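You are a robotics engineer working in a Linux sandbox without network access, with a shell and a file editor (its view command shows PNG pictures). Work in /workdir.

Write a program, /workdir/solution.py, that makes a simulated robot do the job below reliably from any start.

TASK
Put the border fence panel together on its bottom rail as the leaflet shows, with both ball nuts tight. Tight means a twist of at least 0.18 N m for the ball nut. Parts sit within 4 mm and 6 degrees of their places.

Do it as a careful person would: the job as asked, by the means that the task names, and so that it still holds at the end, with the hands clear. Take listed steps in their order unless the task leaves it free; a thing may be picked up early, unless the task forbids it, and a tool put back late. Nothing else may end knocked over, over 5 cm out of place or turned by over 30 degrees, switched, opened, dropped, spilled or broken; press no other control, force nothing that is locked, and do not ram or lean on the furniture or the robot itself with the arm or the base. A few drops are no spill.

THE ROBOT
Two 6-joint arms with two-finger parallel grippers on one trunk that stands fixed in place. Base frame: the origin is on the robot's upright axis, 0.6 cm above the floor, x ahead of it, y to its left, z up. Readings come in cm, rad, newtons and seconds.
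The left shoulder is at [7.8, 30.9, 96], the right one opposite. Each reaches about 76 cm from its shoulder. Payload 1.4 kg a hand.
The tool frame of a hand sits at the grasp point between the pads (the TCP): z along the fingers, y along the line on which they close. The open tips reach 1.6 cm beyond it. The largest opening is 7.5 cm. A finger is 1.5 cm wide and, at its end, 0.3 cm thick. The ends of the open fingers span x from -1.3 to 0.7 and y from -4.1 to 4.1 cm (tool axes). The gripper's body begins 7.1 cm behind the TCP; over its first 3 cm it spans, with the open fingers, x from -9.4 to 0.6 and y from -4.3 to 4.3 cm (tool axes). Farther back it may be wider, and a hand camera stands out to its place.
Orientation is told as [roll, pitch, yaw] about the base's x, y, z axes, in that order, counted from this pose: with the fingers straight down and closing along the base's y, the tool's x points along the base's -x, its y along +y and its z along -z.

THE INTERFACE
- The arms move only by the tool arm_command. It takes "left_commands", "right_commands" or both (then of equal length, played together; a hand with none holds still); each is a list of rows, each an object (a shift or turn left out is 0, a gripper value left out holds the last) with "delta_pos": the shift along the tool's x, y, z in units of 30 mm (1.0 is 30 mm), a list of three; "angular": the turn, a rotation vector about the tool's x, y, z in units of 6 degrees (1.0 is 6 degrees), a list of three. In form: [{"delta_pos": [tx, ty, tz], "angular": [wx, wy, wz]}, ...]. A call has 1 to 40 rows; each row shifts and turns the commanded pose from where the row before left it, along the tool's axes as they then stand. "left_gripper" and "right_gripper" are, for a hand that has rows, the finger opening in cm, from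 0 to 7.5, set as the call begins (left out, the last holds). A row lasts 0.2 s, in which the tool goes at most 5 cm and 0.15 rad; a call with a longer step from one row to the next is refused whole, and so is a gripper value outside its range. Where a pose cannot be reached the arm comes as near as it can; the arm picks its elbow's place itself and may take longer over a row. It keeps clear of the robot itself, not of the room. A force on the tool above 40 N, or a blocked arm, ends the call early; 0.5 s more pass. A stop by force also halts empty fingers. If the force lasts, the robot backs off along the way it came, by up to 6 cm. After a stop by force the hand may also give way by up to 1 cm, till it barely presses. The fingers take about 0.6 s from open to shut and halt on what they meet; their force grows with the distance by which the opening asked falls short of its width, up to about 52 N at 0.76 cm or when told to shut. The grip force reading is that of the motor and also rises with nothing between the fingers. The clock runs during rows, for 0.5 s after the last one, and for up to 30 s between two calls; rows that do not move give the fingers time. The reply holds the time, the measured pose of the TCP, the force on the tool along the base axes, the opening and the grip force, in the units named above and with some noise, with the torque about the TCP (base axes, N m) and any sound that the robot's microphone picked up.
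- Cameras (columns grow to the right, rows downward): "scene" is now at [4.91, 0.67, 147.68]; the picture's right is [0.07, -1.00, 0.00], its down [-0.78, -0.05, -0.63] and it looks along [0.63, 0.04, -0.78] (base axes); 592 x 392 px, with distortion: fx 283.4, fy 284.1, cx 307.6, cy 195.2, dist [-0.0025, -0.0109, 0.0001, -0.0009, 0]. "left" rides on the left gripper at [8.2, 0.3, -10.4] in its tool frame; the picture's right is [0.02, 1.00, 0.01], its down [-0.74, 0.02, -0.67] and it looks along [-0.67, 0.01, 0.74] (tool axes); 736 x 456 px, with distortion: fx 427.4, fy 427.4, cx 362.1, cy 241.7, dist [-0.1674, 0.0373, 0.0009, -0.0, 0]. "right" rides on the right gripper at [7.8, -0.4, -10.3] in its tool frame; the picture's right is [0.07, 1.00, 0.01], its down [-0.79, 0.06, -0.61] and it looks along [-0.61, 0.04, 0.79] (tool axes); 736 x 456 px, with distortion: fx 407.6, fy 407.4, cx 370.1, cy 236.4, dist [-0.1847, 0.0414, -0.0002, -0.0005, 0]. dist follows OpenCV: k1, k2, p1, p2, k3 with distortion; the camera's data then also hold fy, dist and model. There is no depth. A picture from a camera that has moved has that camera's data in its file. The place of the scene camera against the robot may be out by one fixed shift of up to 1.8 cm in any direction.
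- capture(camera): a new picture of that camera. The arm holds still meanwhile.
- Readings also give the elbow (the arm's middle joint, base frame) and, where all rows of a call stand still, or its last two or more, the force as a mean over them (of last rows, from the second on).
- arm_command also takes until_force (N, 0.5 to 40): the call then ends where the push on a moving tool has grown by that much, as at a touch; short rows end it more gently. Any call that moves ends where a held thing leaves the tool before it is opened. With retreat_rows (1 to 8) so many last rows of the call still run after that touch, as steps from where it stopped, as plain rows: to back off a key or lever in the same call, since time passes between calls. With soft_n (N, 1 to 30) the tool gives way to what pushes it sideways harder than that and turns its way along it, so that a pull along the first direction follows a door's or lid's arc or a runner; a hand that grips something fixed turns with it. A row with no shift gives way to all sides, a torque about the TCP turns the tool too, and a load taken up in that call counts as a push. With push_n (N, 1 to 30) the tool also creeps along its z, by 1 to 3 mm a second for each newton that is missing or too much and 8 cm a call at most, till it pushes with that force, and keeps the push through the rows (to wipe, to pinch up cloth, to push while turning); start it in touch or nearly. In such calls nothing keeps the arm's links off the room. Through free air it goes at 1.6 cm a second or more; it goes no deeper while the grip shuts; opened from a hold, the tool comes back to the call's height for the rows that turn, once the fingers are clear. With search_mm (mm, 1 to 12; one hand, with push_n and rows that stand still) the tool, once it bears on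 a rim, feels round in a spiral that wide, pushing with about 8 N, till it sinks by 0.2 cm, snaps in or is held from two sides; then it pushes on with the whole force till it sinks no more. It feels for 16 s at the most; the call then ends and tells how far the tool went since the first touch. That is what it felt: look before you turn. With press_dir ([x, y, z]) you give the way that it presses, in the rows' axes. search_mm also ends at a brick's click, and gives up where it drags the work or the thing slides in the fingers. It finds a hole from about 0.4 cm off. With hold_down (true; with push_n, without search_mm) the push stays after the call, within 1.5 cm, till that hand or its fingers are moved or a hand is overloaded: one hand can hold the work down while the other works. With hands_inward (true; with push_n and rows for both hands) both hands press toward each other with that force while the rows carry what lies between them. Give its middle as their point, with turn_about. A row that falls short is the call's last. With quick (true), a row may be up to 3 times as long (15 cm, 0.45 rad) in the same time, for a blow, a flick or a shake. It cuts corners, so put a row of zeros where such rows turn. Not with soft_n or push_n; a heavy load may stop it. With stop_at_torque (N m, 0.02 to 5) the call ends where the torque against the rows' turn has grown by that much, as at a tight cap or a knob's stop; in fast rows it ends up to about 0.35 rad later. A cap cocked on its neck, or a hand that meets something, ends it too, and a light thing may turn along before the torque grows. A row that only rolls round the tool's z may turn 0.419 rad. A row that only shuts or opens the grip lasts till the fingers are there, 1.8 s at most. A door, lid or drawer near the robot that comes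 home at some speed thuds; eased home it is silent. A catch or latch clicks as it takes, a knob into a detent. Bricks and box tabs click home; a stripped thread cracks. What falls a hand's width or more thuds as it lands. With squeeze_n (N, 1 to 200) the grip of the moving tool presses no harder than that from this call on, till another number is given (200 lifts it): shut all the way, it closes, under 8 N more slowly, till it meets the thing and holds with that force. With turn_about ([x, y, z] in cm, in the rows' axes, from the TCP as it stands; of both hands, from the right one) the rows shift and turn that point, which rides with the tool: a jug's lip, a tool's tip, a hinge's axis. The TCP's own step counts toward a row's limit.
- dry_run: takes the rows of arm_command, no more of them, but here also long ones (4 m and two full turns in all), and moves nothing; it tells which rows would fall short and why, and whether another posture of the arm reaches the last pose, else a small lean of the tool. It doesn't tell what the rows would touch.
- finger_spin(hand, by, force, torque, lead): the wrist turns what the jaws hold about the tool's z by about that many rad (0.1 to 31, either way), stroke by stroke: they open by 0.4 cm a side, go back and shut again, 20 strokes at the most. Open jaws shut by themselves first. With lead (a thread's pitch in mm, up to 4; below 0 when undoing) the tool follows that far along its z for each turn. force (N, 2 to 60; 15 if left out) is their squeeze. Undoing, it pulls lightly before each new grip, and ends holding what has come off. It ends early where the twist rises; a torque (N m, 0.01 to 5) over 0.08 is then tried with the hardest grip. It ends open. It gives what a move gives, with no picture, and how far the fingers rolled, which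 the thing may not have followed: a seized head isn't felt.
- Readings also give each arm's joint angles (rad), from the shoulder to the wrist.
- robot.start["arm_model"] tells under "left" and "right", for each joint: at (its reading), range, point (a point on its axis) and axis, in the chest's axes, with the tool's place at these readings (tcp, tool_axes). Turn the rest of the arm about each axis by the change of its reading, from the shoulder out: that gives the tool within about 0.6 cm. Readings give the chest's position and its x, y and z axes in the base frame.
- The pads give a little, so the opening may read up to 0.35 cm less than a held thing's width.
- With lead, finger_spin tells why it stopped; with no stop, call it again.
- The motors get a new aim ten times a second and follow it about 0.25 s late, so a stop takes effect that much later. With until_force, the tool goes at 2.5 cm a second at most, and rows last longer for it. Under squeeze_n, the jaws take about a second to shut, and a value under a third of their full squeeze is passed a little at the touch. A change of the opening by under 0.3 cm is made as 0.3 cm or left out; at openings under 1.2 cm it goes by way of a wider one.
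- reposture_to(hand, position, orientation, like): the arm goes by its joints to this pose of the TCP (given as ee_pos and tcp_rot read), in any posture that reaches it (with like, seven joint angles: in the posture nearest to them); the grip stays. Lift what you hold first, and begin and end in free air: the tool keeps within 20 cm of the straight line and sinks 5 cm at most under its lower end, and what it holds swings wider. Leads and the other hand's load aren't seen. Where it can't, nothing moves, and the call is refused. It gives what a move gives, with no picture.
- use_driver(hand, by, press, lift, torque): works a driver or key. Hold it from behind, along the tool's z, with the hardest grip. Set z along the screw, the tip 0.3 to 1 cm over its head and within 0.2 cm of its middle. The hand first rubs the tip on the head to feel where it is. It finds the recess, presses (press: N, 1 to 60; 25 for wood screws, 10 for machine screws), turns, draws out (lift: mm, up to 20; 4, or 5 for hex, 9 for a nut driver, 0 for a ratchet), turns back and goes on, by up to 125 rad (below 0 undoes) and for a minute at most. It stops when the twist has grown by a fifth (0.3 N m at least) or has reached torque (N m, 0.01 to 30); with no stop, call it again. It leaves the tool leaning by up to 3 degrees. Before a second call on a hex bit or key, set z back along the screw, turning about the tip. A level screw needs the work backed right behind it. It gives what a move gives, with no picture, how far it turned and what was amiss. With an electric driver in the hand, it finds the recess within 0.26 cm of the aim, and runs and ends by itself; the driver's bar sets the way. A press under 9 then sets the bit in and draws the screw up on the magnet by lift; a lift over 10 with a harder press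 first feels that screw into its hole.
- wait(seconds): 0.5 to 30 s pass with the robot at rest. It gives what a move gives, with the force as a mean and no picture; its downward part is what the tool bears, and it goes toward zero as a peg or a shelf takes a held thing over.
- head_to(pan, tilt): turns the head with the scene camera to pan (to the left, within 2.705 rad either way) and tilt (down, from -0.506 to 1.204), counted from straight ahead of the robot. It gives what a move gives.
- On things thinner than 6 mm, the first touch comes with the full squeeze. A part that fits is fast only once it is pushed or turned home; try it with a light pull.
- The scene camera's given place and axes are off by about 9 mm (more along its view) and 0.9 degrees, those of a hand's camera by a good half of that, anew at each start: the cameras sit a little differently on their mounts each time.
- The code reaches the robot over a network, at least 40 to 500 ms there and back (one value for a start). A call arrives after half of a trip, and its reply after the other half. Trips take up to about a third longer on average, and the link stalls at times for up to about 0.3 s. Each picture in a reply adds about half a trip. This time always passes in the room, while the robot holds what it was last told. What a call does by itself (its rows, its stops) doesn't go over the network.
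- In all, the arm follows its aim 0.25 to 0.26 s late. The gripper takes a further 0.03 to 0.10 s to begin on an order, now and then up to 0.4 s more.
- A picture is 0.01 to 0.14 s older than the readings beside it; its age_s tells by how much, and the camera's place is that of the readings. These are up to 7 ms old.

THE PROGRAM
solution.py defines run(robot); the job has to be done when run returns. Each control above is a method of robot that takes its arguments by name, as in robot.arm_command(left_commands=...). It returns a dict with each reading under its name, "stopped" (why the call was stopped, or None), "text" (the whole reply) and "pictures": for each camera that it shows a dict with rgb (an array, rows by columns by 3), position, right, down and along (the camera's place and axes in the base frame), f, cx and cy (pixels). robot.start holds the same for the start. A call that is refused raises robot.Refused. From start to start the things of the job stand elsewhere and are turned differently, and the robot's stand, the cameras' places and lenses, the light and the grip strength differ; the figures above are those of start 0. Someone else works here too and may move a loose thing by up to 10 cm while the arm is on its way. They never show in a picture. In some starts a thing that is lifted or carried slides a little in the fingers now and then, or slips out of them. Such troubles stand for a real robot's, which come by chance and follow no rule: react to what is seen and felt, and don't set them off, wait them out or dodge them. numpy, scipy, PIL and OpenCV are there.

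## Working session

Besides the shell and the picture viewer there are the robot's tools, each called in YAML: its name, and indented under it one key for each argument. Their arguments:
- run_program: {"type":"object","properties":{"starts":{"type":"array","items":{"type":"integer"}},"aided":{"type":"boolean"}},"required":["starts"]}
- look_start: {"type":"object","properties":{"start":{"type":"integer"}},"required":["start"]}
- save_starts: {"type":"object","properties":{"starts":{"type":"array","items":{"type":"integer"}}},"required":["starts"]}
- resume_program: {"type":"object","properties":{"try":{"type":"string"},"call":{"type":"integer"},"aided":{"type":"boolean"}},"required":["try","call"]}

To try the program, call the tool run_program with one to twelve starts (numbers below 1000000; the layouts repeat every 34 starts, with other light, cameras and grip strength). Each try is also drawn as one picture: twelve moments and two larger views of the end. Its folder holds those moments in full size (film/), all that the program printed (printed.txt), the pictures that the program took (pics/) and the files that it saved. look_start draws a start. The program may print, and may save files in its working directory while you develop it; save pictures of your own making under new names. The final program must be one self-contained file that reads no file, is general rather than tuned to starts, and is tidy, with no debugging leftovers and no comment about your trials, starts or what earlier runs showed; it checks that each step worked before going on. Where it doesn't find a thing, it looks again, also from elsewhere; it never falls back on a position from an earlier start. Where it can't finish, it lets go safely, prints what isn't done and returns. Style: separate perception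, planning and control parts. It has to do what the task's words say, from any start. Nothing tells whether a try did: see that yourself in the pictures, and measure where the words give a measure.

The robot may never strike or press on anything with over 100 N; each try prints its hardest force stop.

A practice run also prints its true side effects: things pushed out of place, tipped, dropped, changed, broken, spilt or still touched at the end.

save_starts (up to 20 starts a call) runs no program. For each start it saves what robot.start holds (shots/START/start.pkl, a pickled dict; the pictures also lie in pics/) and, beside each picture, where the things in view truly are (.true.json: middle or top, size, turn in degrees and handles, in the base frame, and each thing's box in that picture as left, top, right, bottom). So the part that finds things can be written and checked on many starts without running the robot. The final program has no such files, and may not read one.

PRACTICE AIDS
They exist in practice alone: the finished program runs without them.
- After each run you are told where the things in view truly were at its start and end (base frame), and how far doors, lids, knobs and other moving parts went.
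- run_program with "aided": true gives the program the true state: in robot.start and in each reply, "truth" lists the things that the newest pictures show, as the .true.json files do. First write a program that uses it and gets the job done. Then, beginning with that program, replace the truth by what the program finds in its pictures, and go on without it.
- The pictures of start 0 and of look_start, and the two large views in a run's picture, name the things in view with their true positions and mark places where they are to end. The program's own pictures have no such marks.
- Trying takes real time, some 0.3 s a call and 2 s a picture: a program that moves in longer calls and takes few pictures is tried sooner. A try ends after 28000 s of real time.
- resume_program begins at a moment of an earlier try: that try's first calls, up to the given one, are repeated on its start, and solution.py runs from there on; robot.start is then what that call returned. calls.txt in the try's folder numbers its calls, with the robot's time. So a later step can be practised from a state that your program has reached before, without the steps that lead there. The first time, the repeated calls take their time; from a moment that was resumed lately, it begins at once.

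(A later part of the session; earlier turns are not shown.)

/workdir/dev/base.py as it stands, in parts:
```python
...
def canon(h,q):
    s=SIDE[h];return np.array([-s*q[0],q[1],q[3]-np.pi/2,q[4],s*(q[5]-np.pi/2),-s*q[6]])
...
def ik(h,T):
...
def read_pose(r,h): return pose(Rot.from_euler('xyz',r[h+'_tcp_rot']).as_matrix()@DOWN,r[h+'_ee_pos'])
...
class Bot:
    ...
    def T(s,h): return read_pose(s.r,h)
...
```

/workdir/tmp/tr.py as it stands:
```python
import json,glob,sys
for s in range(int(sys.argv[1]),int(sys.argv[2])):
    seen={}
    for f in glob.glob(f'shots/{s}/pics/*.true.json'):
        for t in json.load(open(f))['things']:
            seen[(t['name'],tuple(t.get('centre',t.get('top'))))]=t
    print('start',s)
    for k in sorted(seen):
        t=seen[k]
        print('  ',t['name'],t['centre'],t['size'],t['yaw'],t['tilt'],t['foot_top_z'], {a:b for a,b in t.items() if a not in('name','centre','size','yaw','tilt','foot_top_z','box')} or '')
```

```bash
cd /workdir && cat > dev/sheet.py <<'E'
import sys,cv2,numpy as np,glob
# sheet.py dir cols width idx...
d=sys.argv[1];cols=int(sys.argv[2]);w=int(sys.argv[3]);idx=[]
for a in sys.argv[4:]:
    if '-' in a: x,y=a.split('-');idx+=range(int(x),int(y)+1)
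    else: idx.append(int(a))
ims=[]
for i in idx:
    f=glob.glob(f'{d}/p{i:03d}*.*')
    if not f: continue
    im=cv2.resize(cv2.imread(f[0]),(w,int(w*456/736)),interpolation=cv2.INTER_AREA if w<736 else cv2.INTER_CUBIC);cv2.putText(im,f[0].split('/')[-1][1:-4],(3,14),0,.5,(0,255,255),1);ims.append(im)
while len(ims)%cols: ims.append(ims[0]*0)
cv2.imwrite('/workdir/tmp/a.png',np.vstack([np.hstack(ims[i:i+cols]) for i in range(0,len(ims),cols)]))
E
python3 dev/sheet.py runs/006_start0 7 280 0-60
```

```text
(no output)
```

View /workdir/tmp/a.png

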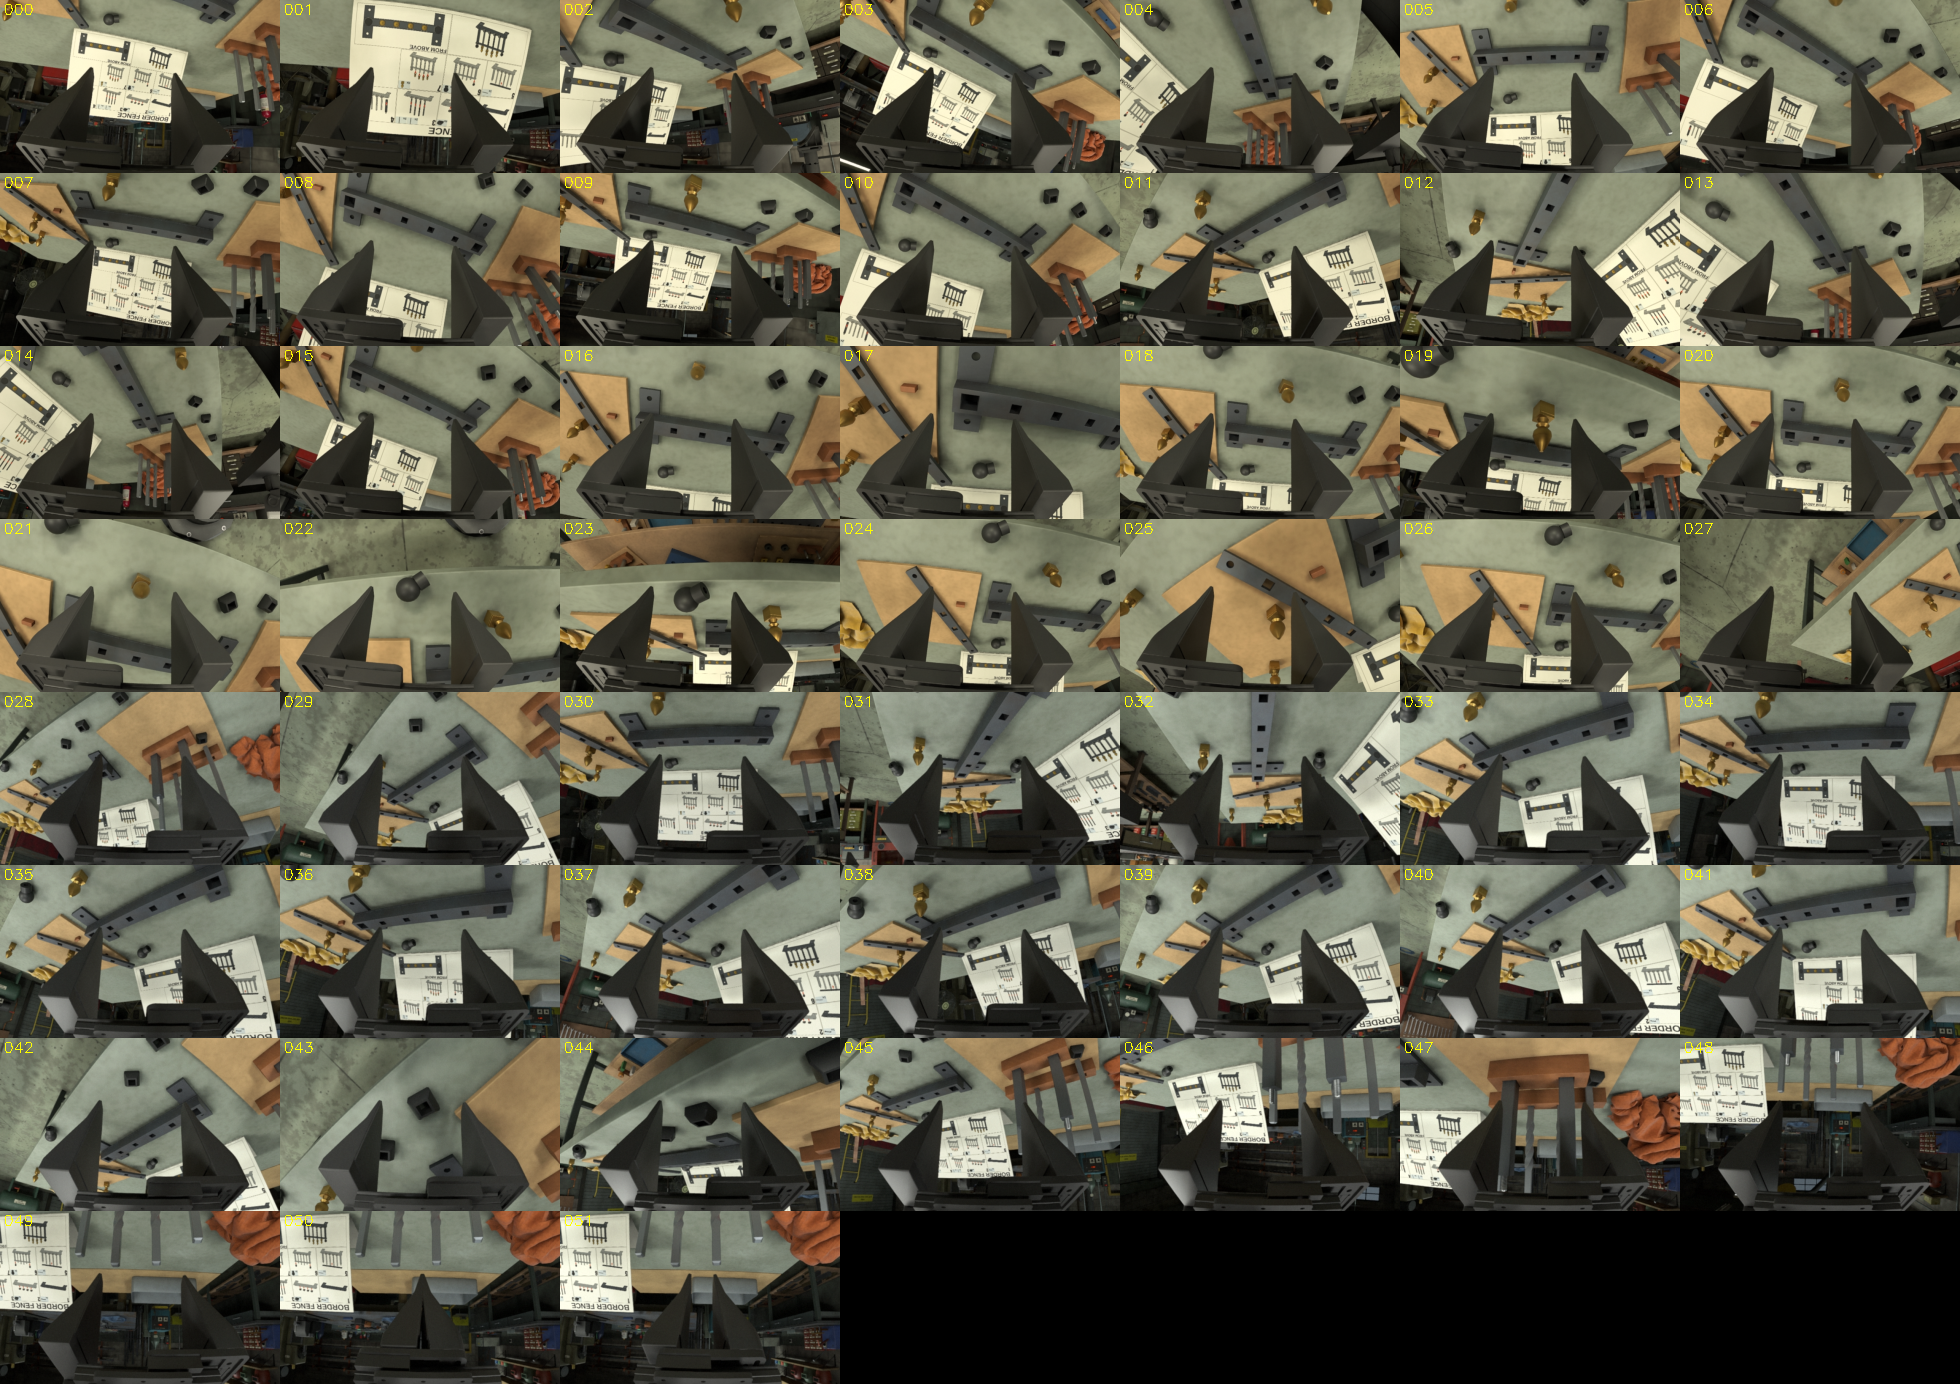

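```bash
cd /workdir && cat > dev/crop.py <<'E'
import sys,cv2,numpy as np,glob
# crop.py dir cols size gamma idx:x:y:half ...
d=sys.argv[1];cols=int(sys.argv[2]);w=int(sys.argv[3]);g=float(sys.argv[4]);ims=[]
for a in sys.argv[5:]:
    i,x,y,r=map(int,a.split(':'))
    im=cv2.imread(glob.glob(f'{d}/p{i:03d}*.*')[0])
    s=w/2/r
    im=cv2.warpAffine(im,np.float32([[s,0,w/2-s*x],[0,s,w/2-s*y]]),(w,w),flags=cv2.INTER_CUBIC)
    im=(255*(im/255.)**g).astype(np.uint8);cv2.putText(im,a,(3,14),0,.5,(0,255,255),1);ims.append(im)
while len(ims)%cols: ims.append(ims[0]*0)
cv2.imwrite('/workdir/tmp/a.png',np.vstack([np.hstack(ims[i:i+cols]) for i in range(0,len(ims),cols)]))
E
python3 dev/crop.py runs/006_start0 4 440 0.6 19:378:210:80 21:368:177:50 22:350:180:60 23:345:208:60 43:375:172:55 44:362:198:55 17:345:140:60 17:465:165:40 25:320:135:75 46:575:130:70 46:420:130:70 49:360:90:90
python3 -c "
import cv2
im=cv2.imread('runs/006_start0/p001.png')[::-1,::-1][90:456,70:560]
cv2.imwrite('tmp/b.png',cv2.resize(im,None,fx=2.5,fy=2.5,interpolation=cv2.INTER_CUBIC))"
```

```text
(no output)
```

View /workdir/tmp/a.png

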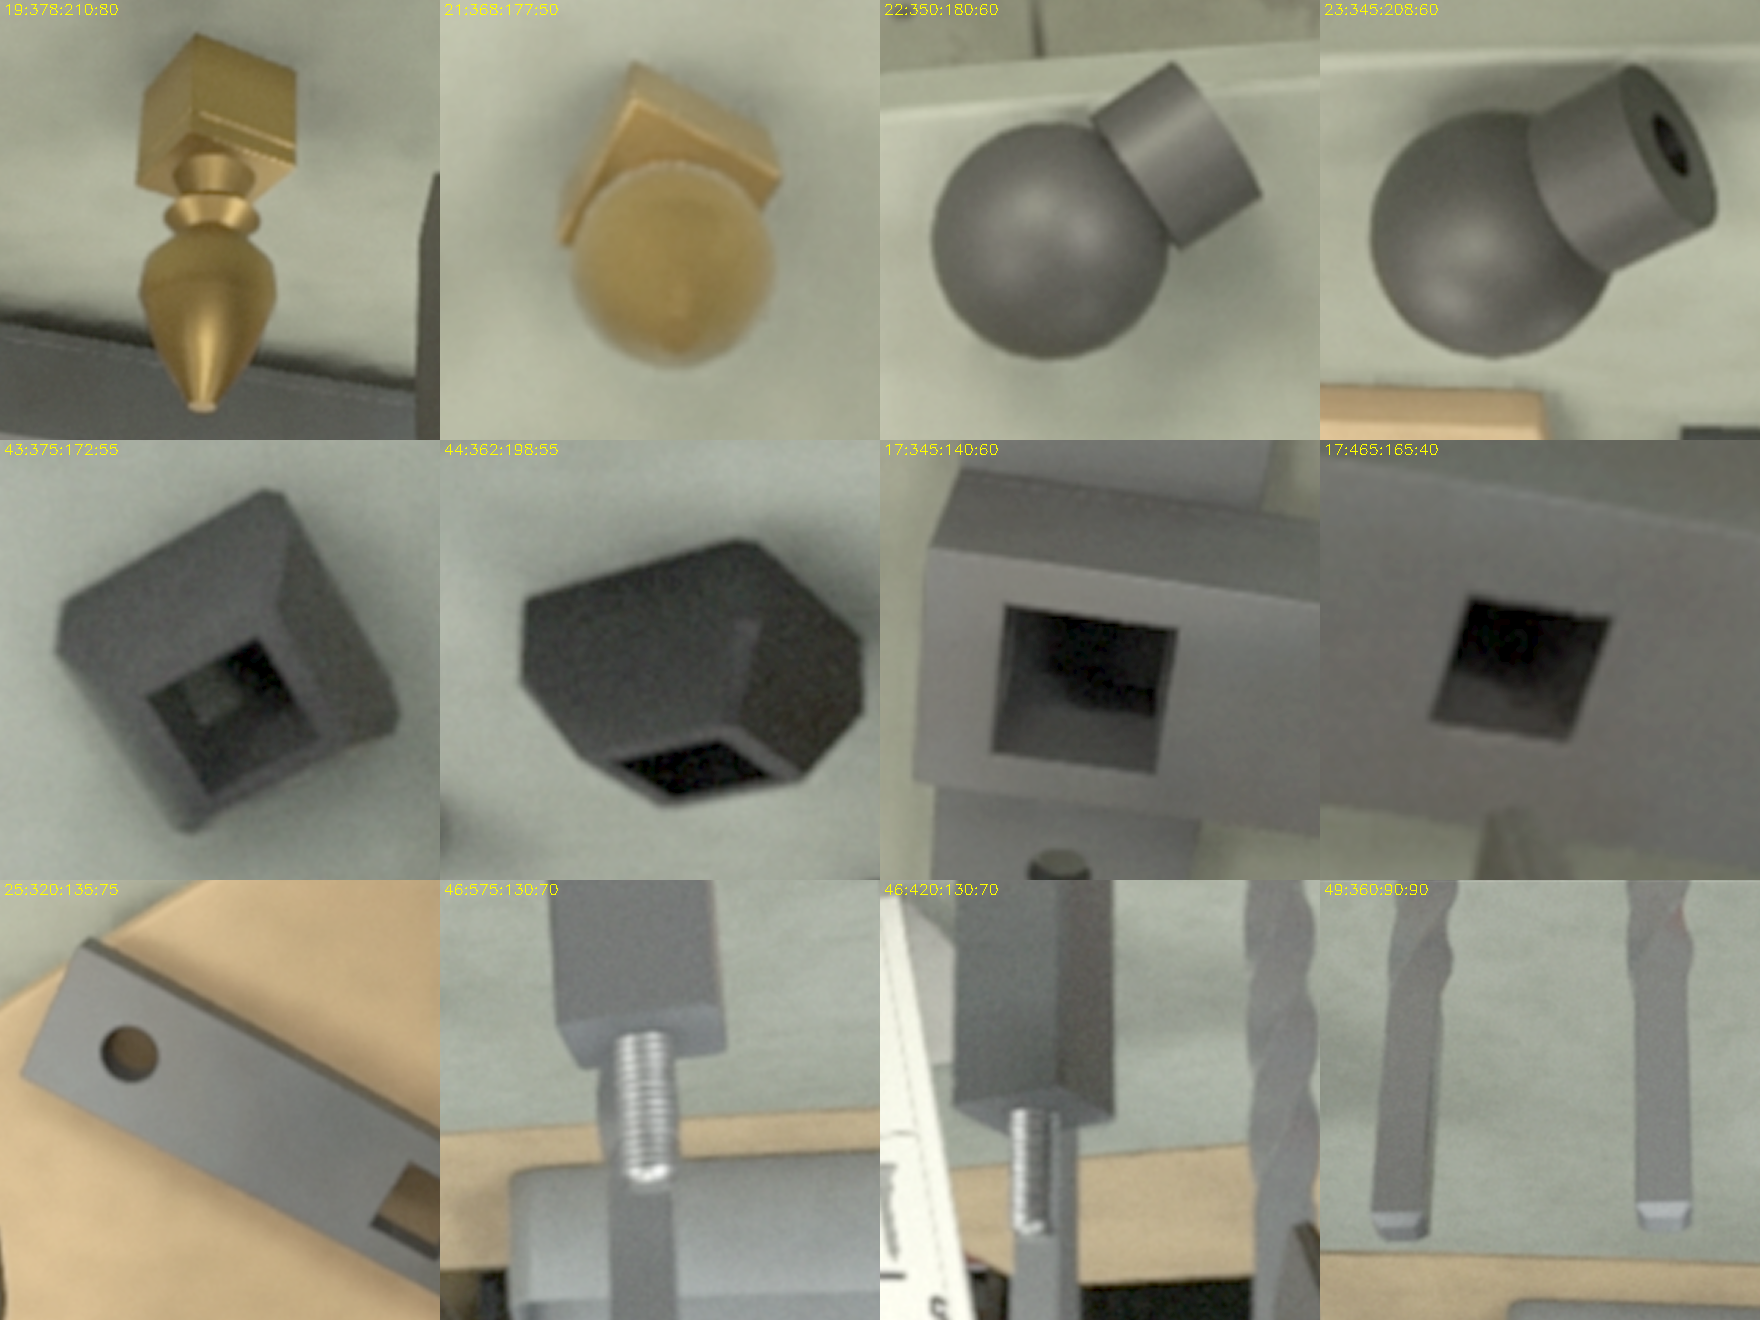

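View /workdir/tmp/b.png

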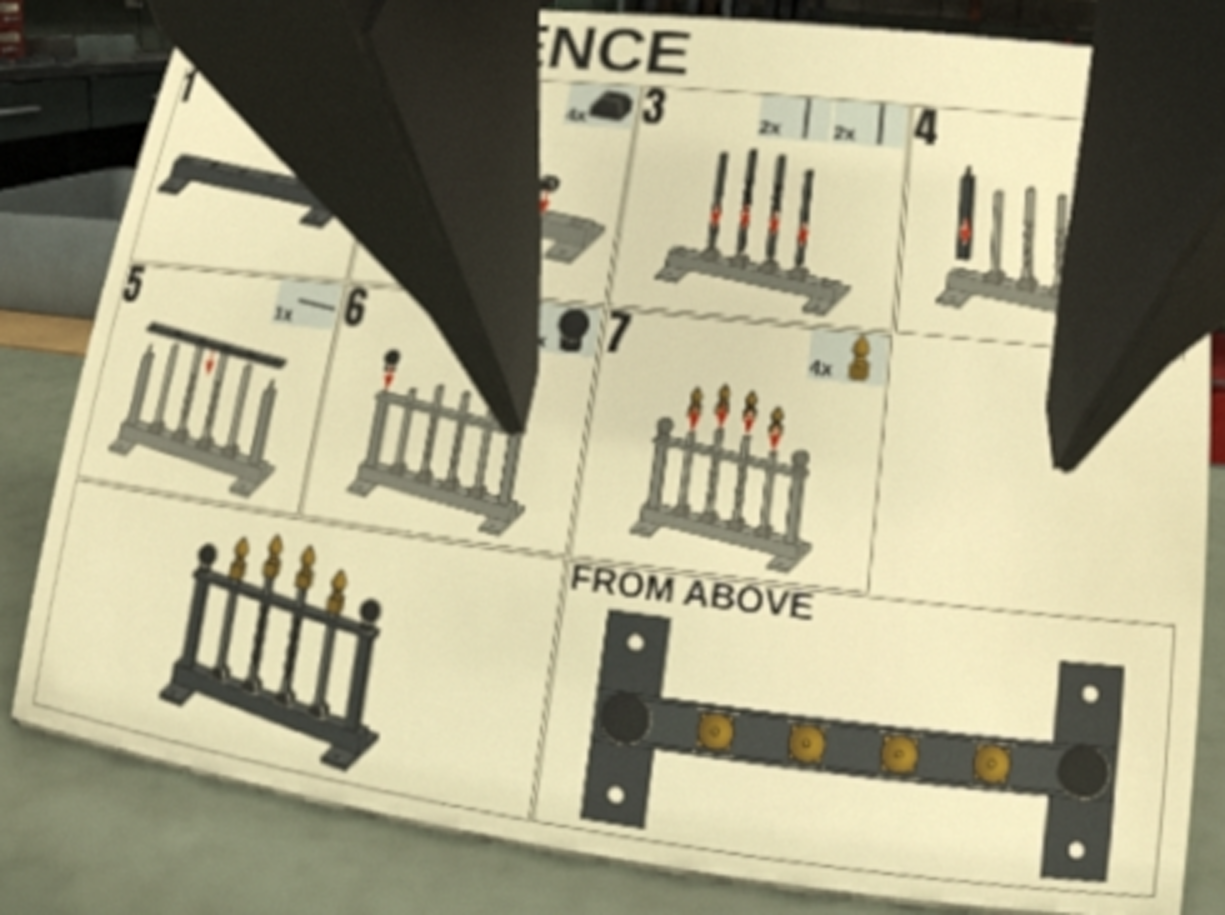

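```bash
cd /workdir/dev && python3 -c "
from base import *
d=pickle.load(open('../runs/006_start0/data.pkl','rb'))
np.set_printoptions(precision=2,suppress=True,linewidth=170,floatmode='fixed')
for i,l in enumerate(d['log']):
    if i>85 or i<12: continue
    h=l['h'];T=read_pose(l['r'],h);q=canon(h,l['r'][h+'_joint angles'])
    print(i,h[0],T[:3,3],(T-l['cmd'])[:3,3],np.round((q-ik(h,l['cmd']))*1000).astype(int),l['r'][h+'_ft_force'])
"
```

```text
12 r [46.07 -6.72 91.33] [-0.30 -0.01  0.21] [  5 -23  33 -20  -5 -10] [-4.0, -2.4, -2.2]
13 r [ 48.16 -18.60  88.88] [-0.04  0.14 -0.42] [ 5 13 -4  1 -5  8] [-0.4, 0.6, -0.2]
14 r [ 46.01 -25.66  95.23] [ 0.29  0.14 -0.22] [  8  10  -6  -8 -12   8] [0.8, 1.0, -0.3]
15 r [ 39.43 -16.95  94.52] [-0.06  0.02 -0.37] [-1  9  3 -2  7 -3] [1.4, -0.4, 1.3]
16 r [ 41.88 -18.85  90.19] [-0.12  0.15  0.19] [  9  -8   4   0 -10  -3] [-6.9, -2.3, -1.5]
17 r [ 52.16 -25.95  82.49] [-0.12  0.13  0.44] [ 4 -7 -3 11 -6  7] [-8.8, 0.0, -0.4]
18 r [ 38.15 -25.05  89.76] [ 0.15 -0.05 -0.24] [ -1  18 -13   7   1  -5] [4.1, -0.6, 1.2]
19 r [ 36.99 -21.41  79.38] [ 0.13 -0.31 -0.30] [ -6  17 -12   5  -8   3] [2.8, 0.4, 0.0]
20 r [ 37.93 -24.79  90.00] [-0.07  0.21 -0.00] [ 5 -1  3 -1  8 -8] [-4.1, 0.8, -1.9]
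21 r [ 39.49 -20.43  82.92] [-0.19 -0.35  0.12] [-13 -17  24 -12   7   2] [-7.6, -2.8, 0.1]
22 r [ 35.52 -32.12  81.10] [ 0.05  0.10 -0.30] [  4  19 -13   7   0  -4] [3.3, 0.6, 0.6]
23 r [ 32.08 -32.19  78.39] [ 0.04  0.03 -0.13] [ 2 12 -9  9 -3  3] [3.6, 1.0, -2.5]
24 r [ 38.00 -34.82  89.80] [ 0.00  0.18 -0.20] [  8  -4  14 -17  -8   9] [-6.1, 0.4, -0.8]
25 r [ 49.94 -42.56  82.64] [0.40 0.32 0.31] [ 8 -8  0 -8  4 -4] [-9.8, 4.3, -1.1]
26 r [ 38.17 -35.25  89.85] [ 0.17 -0.25 -0.15] [ -4  14 -12   2  -7   9] [4.8, -2.4, 0.7]
27 r [ 38.14 -35.24  89.82] [ 0.04 -0.24 -0.18] [-4 10 -5  1 -7  9] [3.5, -1.1, 0.8]
28 r [ 38.14 -35.26  89.81] [-0.06 -0.26 -0.19] [-7  7  0  0 -7  6] [2.6, -0.4, -0.6]
29 r [ 38.15 -35.23  89.81] [-0.15 -0.23 -0.19] [-5  3  4 -1 -7  5] [-1.2, 0.0, -1.3]
30 r [ 38.15 -35.21  89.80] [-0.25 -0.21 -0.20] [-6  0  9 -2 -7  6] [-0.8, -0.9, -1.8]
31 r [ 38.16 -35.20  89.80] [-0.34 -0.20 -0.20] [-6 -3 13 -3 -7  5] [-1.5, -0.9, -1.2]
32 r [ 38.17 -35.19  89.80] [-0.43 -0.19 -0.20] [-4 -7 18 -6 -7  5] [-3.0, -0.2, -0.3]
33 r [ 38.30 -35.21  89.90] [-0.40 -0.21 -0.10] [ -5 -10  17  -7  -7   4] [-3.1, -0.9, -1.2]
34 r [ 38.47 -35.21  89.96] [-0.33 -0.21 -0.04] [ -5 -10  16  -8  -7   4] [-4.2, 1.3, -0.8]
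35 r [ 38.48 -35.17  89.95] [-0.22 -0.17 -0.05] [-3 -8 12 -7 -7  4] [-1.2, -0.5, -0.6]
36 r [ 38.48 -35.18  89.95] [-0.12 -0.18 -0.05] [-2 -5  7 -6 -7  5] [-1.6, -0.4, -0.1]
37 r [ 38.47 -35.19  89.96] [-0.03 -0.19 -0.04] [-2 -1  2 -3 -7  5] [1.3, -0.7, -0.1]
38 r [ 38.48 -35.17  89.97] [ 0.08 -0.17 -0.03] [-2  2 -2 -2 -7  6] [1.3, -0.7, 0.0]
39 r [ 38.46 -35.19  89.97] [ 0.16 -0.19 -0.03] [-1  6 -7 -1 -7  5] [2.4, 0.1, 0.5]
40 r [ 38.30 -35.18  89.85] [ 0.10 -0.18 -0.15] [-3 10 -6  0 -7  5] [2.6, -0.8, -0.2]
41 r [ 38.15 -35.17  89.79] [ 0.05 -0.17 -0.21] [-2 11 -5 -1 -7  6] [3.5, -0.4, -0.3]
42 r [ 38.01 -35.13  89.81] [ 0.01 -0.13 -0.19] [-2 10 -5  0 -7  6] [4.1, -1.3, 0.6]
43 r [ 37.94 -35.10  89.74] [-0.06 -0.20 -0.26] [-3  8  0 -1 -7  3] [2.8, -0.5, 0.6]
44 r [ 37.95 -35.08  89.74] [-0.05 -0.28 -0.26] [-6  9 -1 -1 -6  1] [3.4, -0.4, 0.5]
45 r [ 37.96 -34.96  89.74] [-0.04 -0.26 -0.26] [-6  9 -2 -1 -6 -2] [3.5, -1.4, 0.9]
46 r [ 37.97 -34.84  89.77] [-0.03 -0.24 -0.23] [-5  9 -2 -1 -5 -4] [2.2, -1.1, 0.9]
47 r [ 37.97 -34.84  89.77] [-0.03 -0.34 -0.23] [-8  9 -3  0 -5 -7] [2.2, -0.2, 0.2]
48 r [ 37.99 -34.73  89.86] [-0.01 -0.33 -0.14] [-7  6 -2  0 -4 -8] [3.6, -0.8, 0.4]
49 r [ 38.03 -34.49  89.84] [ 0.03 -0.19 -0.16] [-3  8 -2 -1 -4 -6] [1.6, -2.3, 0.7]
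50 r [ 38.02 -34.47  89.83] [ 0.02 -0.27 -0.17] [-4  7 -3  0 -3 -9] [2.8, -0.5, 0.9]
51 r [ 38.02 -34.47  89.83] [ 0.02 -0.17 -0.17] [-1  6 -2 -1 -4 -6] [3.3, -0.6, 1.0]
52 r [ 38.01 -34.52  89.83] [ 0.01 -0.12 -0.17] [ 0  8 -2 -1 -4 -3] [2.8, -1.6, 0.2]
53 r [ 38.01 -34.52  89.83] [ 0.01 -0.02 -0.17] [ 2  5 -1 -1 -5  0] [3.5, 0.1, 0.8]
54 r [ 38.01 -34.59  89.84] [ 0.01  0.01 -0.16] [ 2  7  0 -2 -5  3] [3.3, -0.7, 0.3]
55 r [ 38.01 -34.63  89.85] [ 0.01  0.07 -0.15] [ 5  4  0 -1 -6  5] [1.2, -0.3, -0.1]
56 r [ 37.99 -34.67  89.84] [-0.01  0.13 -0.16] [ 6  6  1 -2 -6  7] [1.8, 0.3, -0.7]
57 r [ 38.00 -34.80  89.82] [ 0.00  0.10 -0.18] [ 5  5  2 -2 -7  6] [2.0, 0.9, 0.6]
58 r [ 38.00 -34.81  89.83] [ 0.00  0.19 -0.17] [ 8  5  2 -2 -7  9] [1.9, 0.8, -0.3]
59 r [ 38.00 -34.82  89.84] [ 0.00  0.18 -0.26] [ 8  4  5 -6 -7  9] [1.4, 0.9, 0.1]
60 r [ 37.96 -34.81  89.85] [-0.04  0.19 -0.35] [ 8  5  8 -7 -7  9] [0.4, 0.3, -1.1]
61 r [ 37.84 -34.93  89.83] [-0.16  0.07 -0.47] [ 5  8 11 -7 -7  6] [-1.2, 0.7, -0.8]
62 r [ 37.84 -34.93  89.83] [-0.16  0.07 -0.57] [  5   9  14 -11  -7   6] [0.2, 1.2, -1.1]
63 r [ 37.82 -34.92  89.91] [-0.18  0.08 -0.59] [  5  10  12 -10  -7   6] [-3.6, 1.0, -3.1]
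64 r [ 37.83 -34.92  89.96] [-0.17  0.08 -0.64] [  5  11  14 -12  -7   6] [-0.2, 0.4, -2.5]
65 r [ 37.87 -34.93  90.09] [-0.13  0.07 -0.61] [  5  10  11 -11  -7   6] [-0.7, 0.8, -2.1]
66 r [ 37.82 -34.92  90.16] [-0.18  0.08 -0.64] [  5  11  13 -12  -7   6] [-0.4, 0.4, -1.1]
67 r [ 37.82 -34.91  90.16] [-0.18  0.09 -0.54] [ 5 10 10 -8 -7  6] [-1.4, 1.5, -2.1]
68 r [ 37.82 -34.91  90.15] [-0.18  0.09 -0.45] [ 5  9  7 -4 -7  6] [0.2, 1.4, -0.6]
69 r [ 37.83 -34.92  90.15] [-0.17  0.08 -0.35] [ 5  8  4  0 -7  6] [1.9, 0.6, -0.8]
70 r [ 37.86 -34.92  90.15] [-0.14  0.08 -0.25] [ 5  7  2  3 -7  6] [2.2, 0.6, -0.7]
71 r [ 37.92 -34.95  90.13] [-0.08  0.05 -0.17] [ 5  6 -1  3 -7  6] [2.1, 0.5, 0.6]
72 r [ 37.99 -34.93  90.12] [-0.01  0.07 -0.08] [ 5  5 -4  4 -7  6] [1.5, 0.4, 0.4]
73 r [ 38.08 -34.95  90.13] [0.08 0.05 0.03] [ 5  4 -6  3 -7  6] [3.7, 0.2, 1.2]
74 r [ 38.12 -34.95  90.08] [0.12 0.05 0.08] [ 5  3 -9  4 -7  6] [2.8, -0.2, 0.1]
75 r [ 20.15 -54.73  97.37] [ 0.15  0.27 -0.63] [ 7 10 15 -8  4 -2] [-0.4, 0.3, -3.6]
76 l [28.22 20.11 99.87] [ 0.22  0.11 -0.13] [ 14  13  -7   3 -10  13] [3.2, -0.4, 2.3]
77 l [31.54  0.61 95.13] [-0.46  0.61  0.13] [  5 -30  40  -6  -9   3] [-4.5, 5.7, -2.5]
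78 l [ 33.93 -13.05  91.38] [-0.03  0.47  0.37] [  7 -20  20   0  -8  12] [-4.3, 10.3, -3.5]
79 l [43.42 -1.38 88.62] [-0.02 -0.07 -0.42] [ -2  19 -16  14   6  -9] [3.4, -3.5, 0.4]
80 l [49.16 -3.43 89.15] [ 0.14 -0.06  0.55] [ -1   5 -31  16   5  -5] [-2.1, 2.1, -1.5]
81 l [41.55 -8.86 89.42] [ 0.03  0.10 -0.77] [  5  26 -22  12 -11   8] [-1.6, 1.1, -0.6]
82 l [ 37.64 -10.84  88.13] [ 0.10  0.06 -0.53] [  6  17 -14   9 -13   6] [4.7, -6.9, 1.5]
83 l [41.85 -6.28 91.58] [-0.08 -0.00  0.05] [ -3 -24  43 -31   6  -9] [-2.1, 0.7, -1.5]
84 l [39.05 -8.17 88.47] [ 0.14  0.00 -0.46] [  4  16 -12   6  -8   8] [5.2, -5.5, -0.2]
85 l [43.92 -4.92 89.78] [-0.15  0.06  0.33] [ -3 -21  28 -15  11  -8] [-7.0, 4.9, -2.4]
```

```bash
cd /workdir && python3 dev/sheet.py runs/006_start0 2 900 47 5 50 17
```

```text
(no output)
```

View /workdir/tmp/a.png

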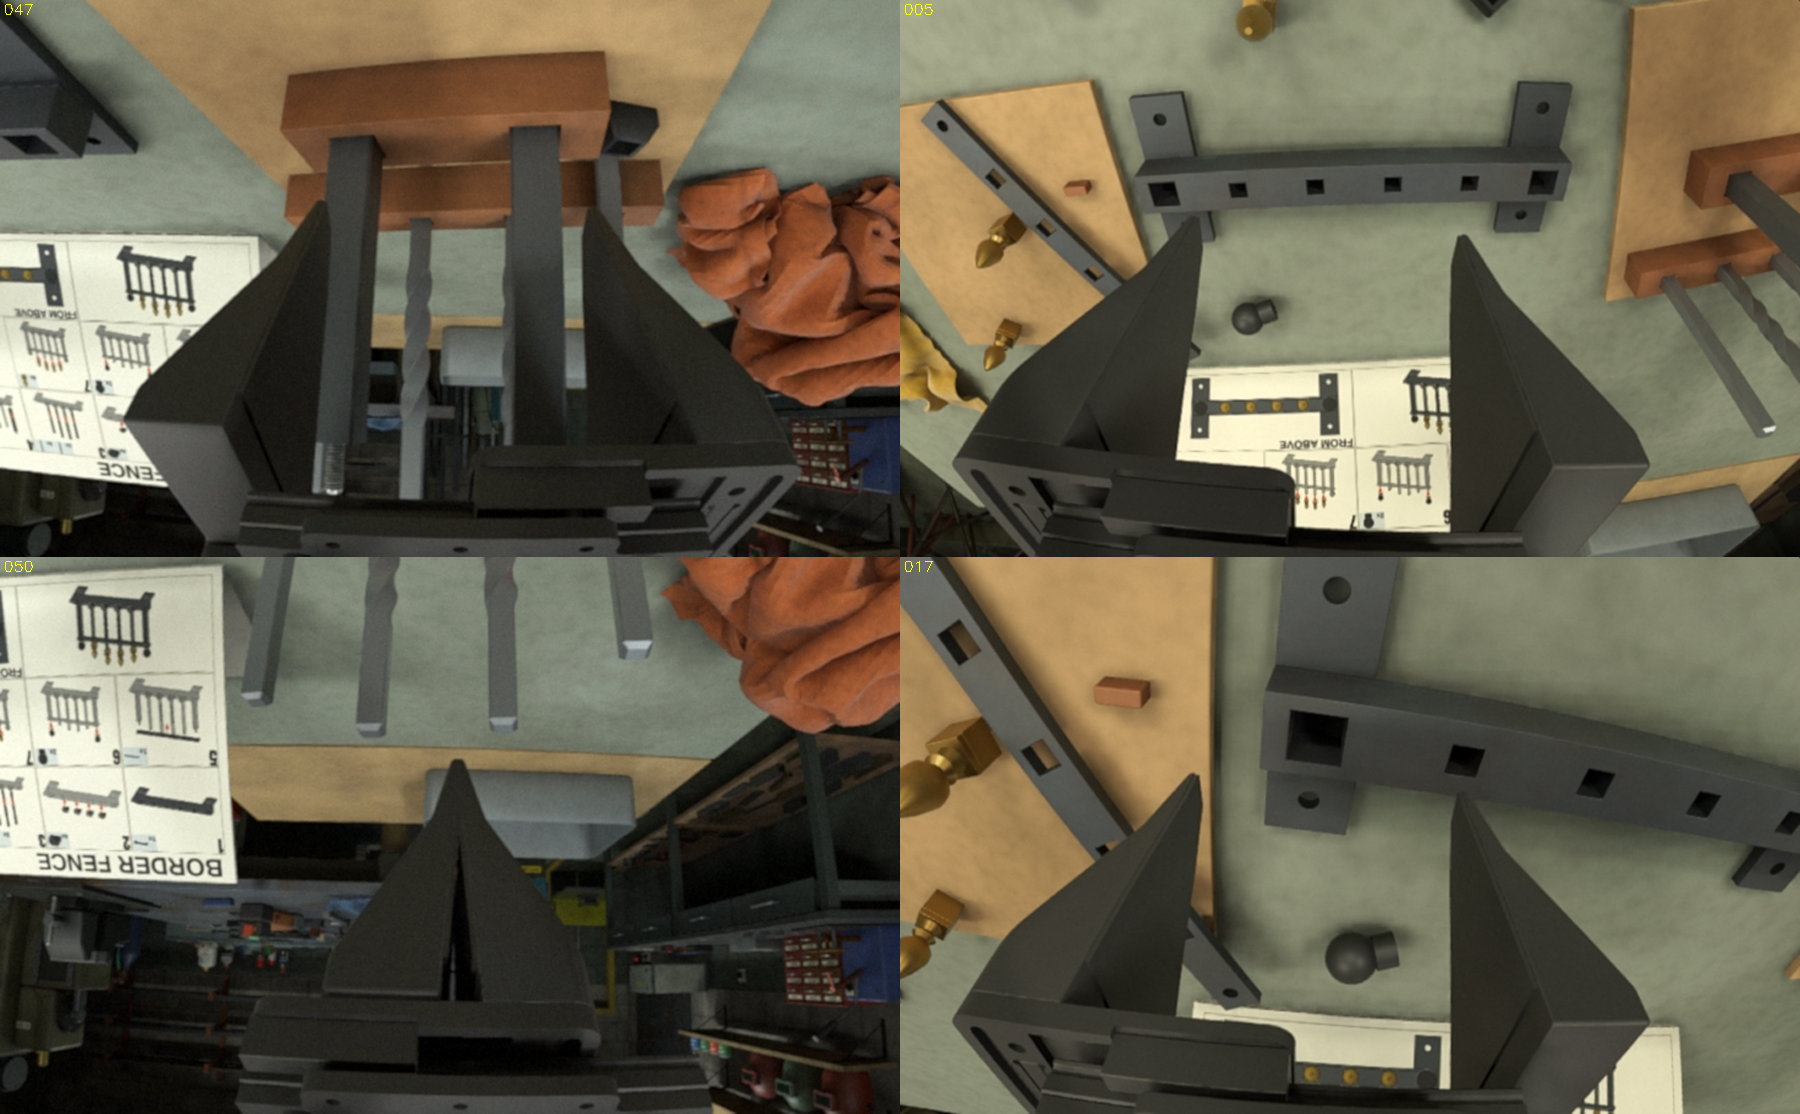

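save_starts:
  starts: [34,35,68]

```text
shots/34: start.pkl, pics/000_scene.true.json, pics/000_right.true.json, pics/000_left.true.json
shots/35: start.pkl, pics/000_scene.true.json, pics/000_right.true.json, pics/000_left.true.json
shots/68: start.pkl, pics/000_scene.true.json, pics/000_right.true.json, pics/000_left.true.json
```

```bash
cd /workdir && python3 tmp/tr.py 34 35; python3 tmp/tr.py 68 69 | head -8; python3 -c "
import cv2,numpy as np
ims=[cv2.imread(f'shots/{i}/pics/000_scene.png') for i in (0,34,68,1,35,12,13,14,15,16,17,18,19,20,21)]
cv2.imwrite('tmp/b.png',np.vstack([np.hstack([x[:320] for x in ims[i*3:i*3+3]]) for i in range(5)]))"
```

```text
start 34
   bottom rail [50.9, -12.8, 75.2] [31.6, 12.8, 3.6] -84.0 0 [73.4, 76.9] 
   bud finial [40.1, -19.7, 76.4] [2.2, 2.2, 5.9] 176.0 0 [73.4, 79.3] 
   bud finial [45.7, -62.2, 76.4] [2.2, 2.2, 5.9] -165.0 0 [73.4, 79.3] 
   bud finial [57.5, -42.0, 77.2] [2.2, 2.2, 5.9] -157.0 0 [74.3, 80.2] 
   bud finial [70.7, -47.1, 77.2] [2.2, 2.2, 5.9] 152.0 0 [74.3, 80.2] 
   end post [44.7, 25.1, 83.2] [2.0, 2.0, 17.8] -161.0 0 [74.3, 92.1] 
   end post [47.1, 17.6, 83.2] [2.0, 2.0, 17.8] -72.0 0 [74.3, 92.1] 
   picket shoe [30.6, 14.3, 74.2] [2.8, 2.8, 1.7] 107.0 0 [73.4, 75.1] 
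   picket shoe [34.0, 2.3, 74.2] [2.8, 2.8, 1.7] 1.0 0 [73.4, 75.1] 
   picket shoe [37.2, -5.4, 74.2] [2.8, 2.8, 1.7] 144.0 0 [73.4, 75.1] 
   picket shoe [46.5, 30.4, 75.1] [2.8, 2.8, 1.7] -1.0 0 [74.3, 76.0] 
   plain picket [50.2, 31.3, 83.9] [1.2, 1.2, 19.3] 109.0 0 [74.3, 93.6] 
   plain picket [57.5, 16.1, 83.9] [1.2, 1.2, 19.3] 107.0 0 [74.3, 93.6] 
   punched top rail [59.0, -36.2, 75.5] [30.6, 2.5, 0.8] -143.0 4 [74.2, 76.8] 
   twisted picket [54.0, 27.0, 84.9] [1.6, 1.6, 21.2] 108.0 0 [74.3, 95.5] 
   twisted picket [55.7, 21.5, 84.9] [1.6, 1.6, 21.2] -78.0 0 [74.3, 95.5] 
start 68
   bottom rail [50.9, -12.8, 75.2] [31.6, 12.8, 3.6] -84.0 0 [73.4, 76.9] 
   bud finial [40.1, -19.7, 76.4] [2.2, 2.2, 5.9] 176.0 0 [73.4, 79.3] 
   bud finial [45.7, -62.2, 76.4] [2.2, 2.2, 5.9] -165.0 0 [73.4, 79.3] 
   bud finial [57.5, -42.0, 77.2] [2.2, 2.2, 5.9] -157.0 0 [74.3, 80.2] 
   bud finial [70.7, -47.1, 77.2] [2.2, 2.2, 5.9] 152.0 0 [74.3, 80.2] 
   end post [44.7, 25.1, 83.2] [2.0, 2.0, 17.8] -161.0 0 [74.3, 92.1] 
   end post [47.1, 17.6, 83.2] [2.0, 2.0, 17.8] -72.0 0 [74.3, 92.1] 
```

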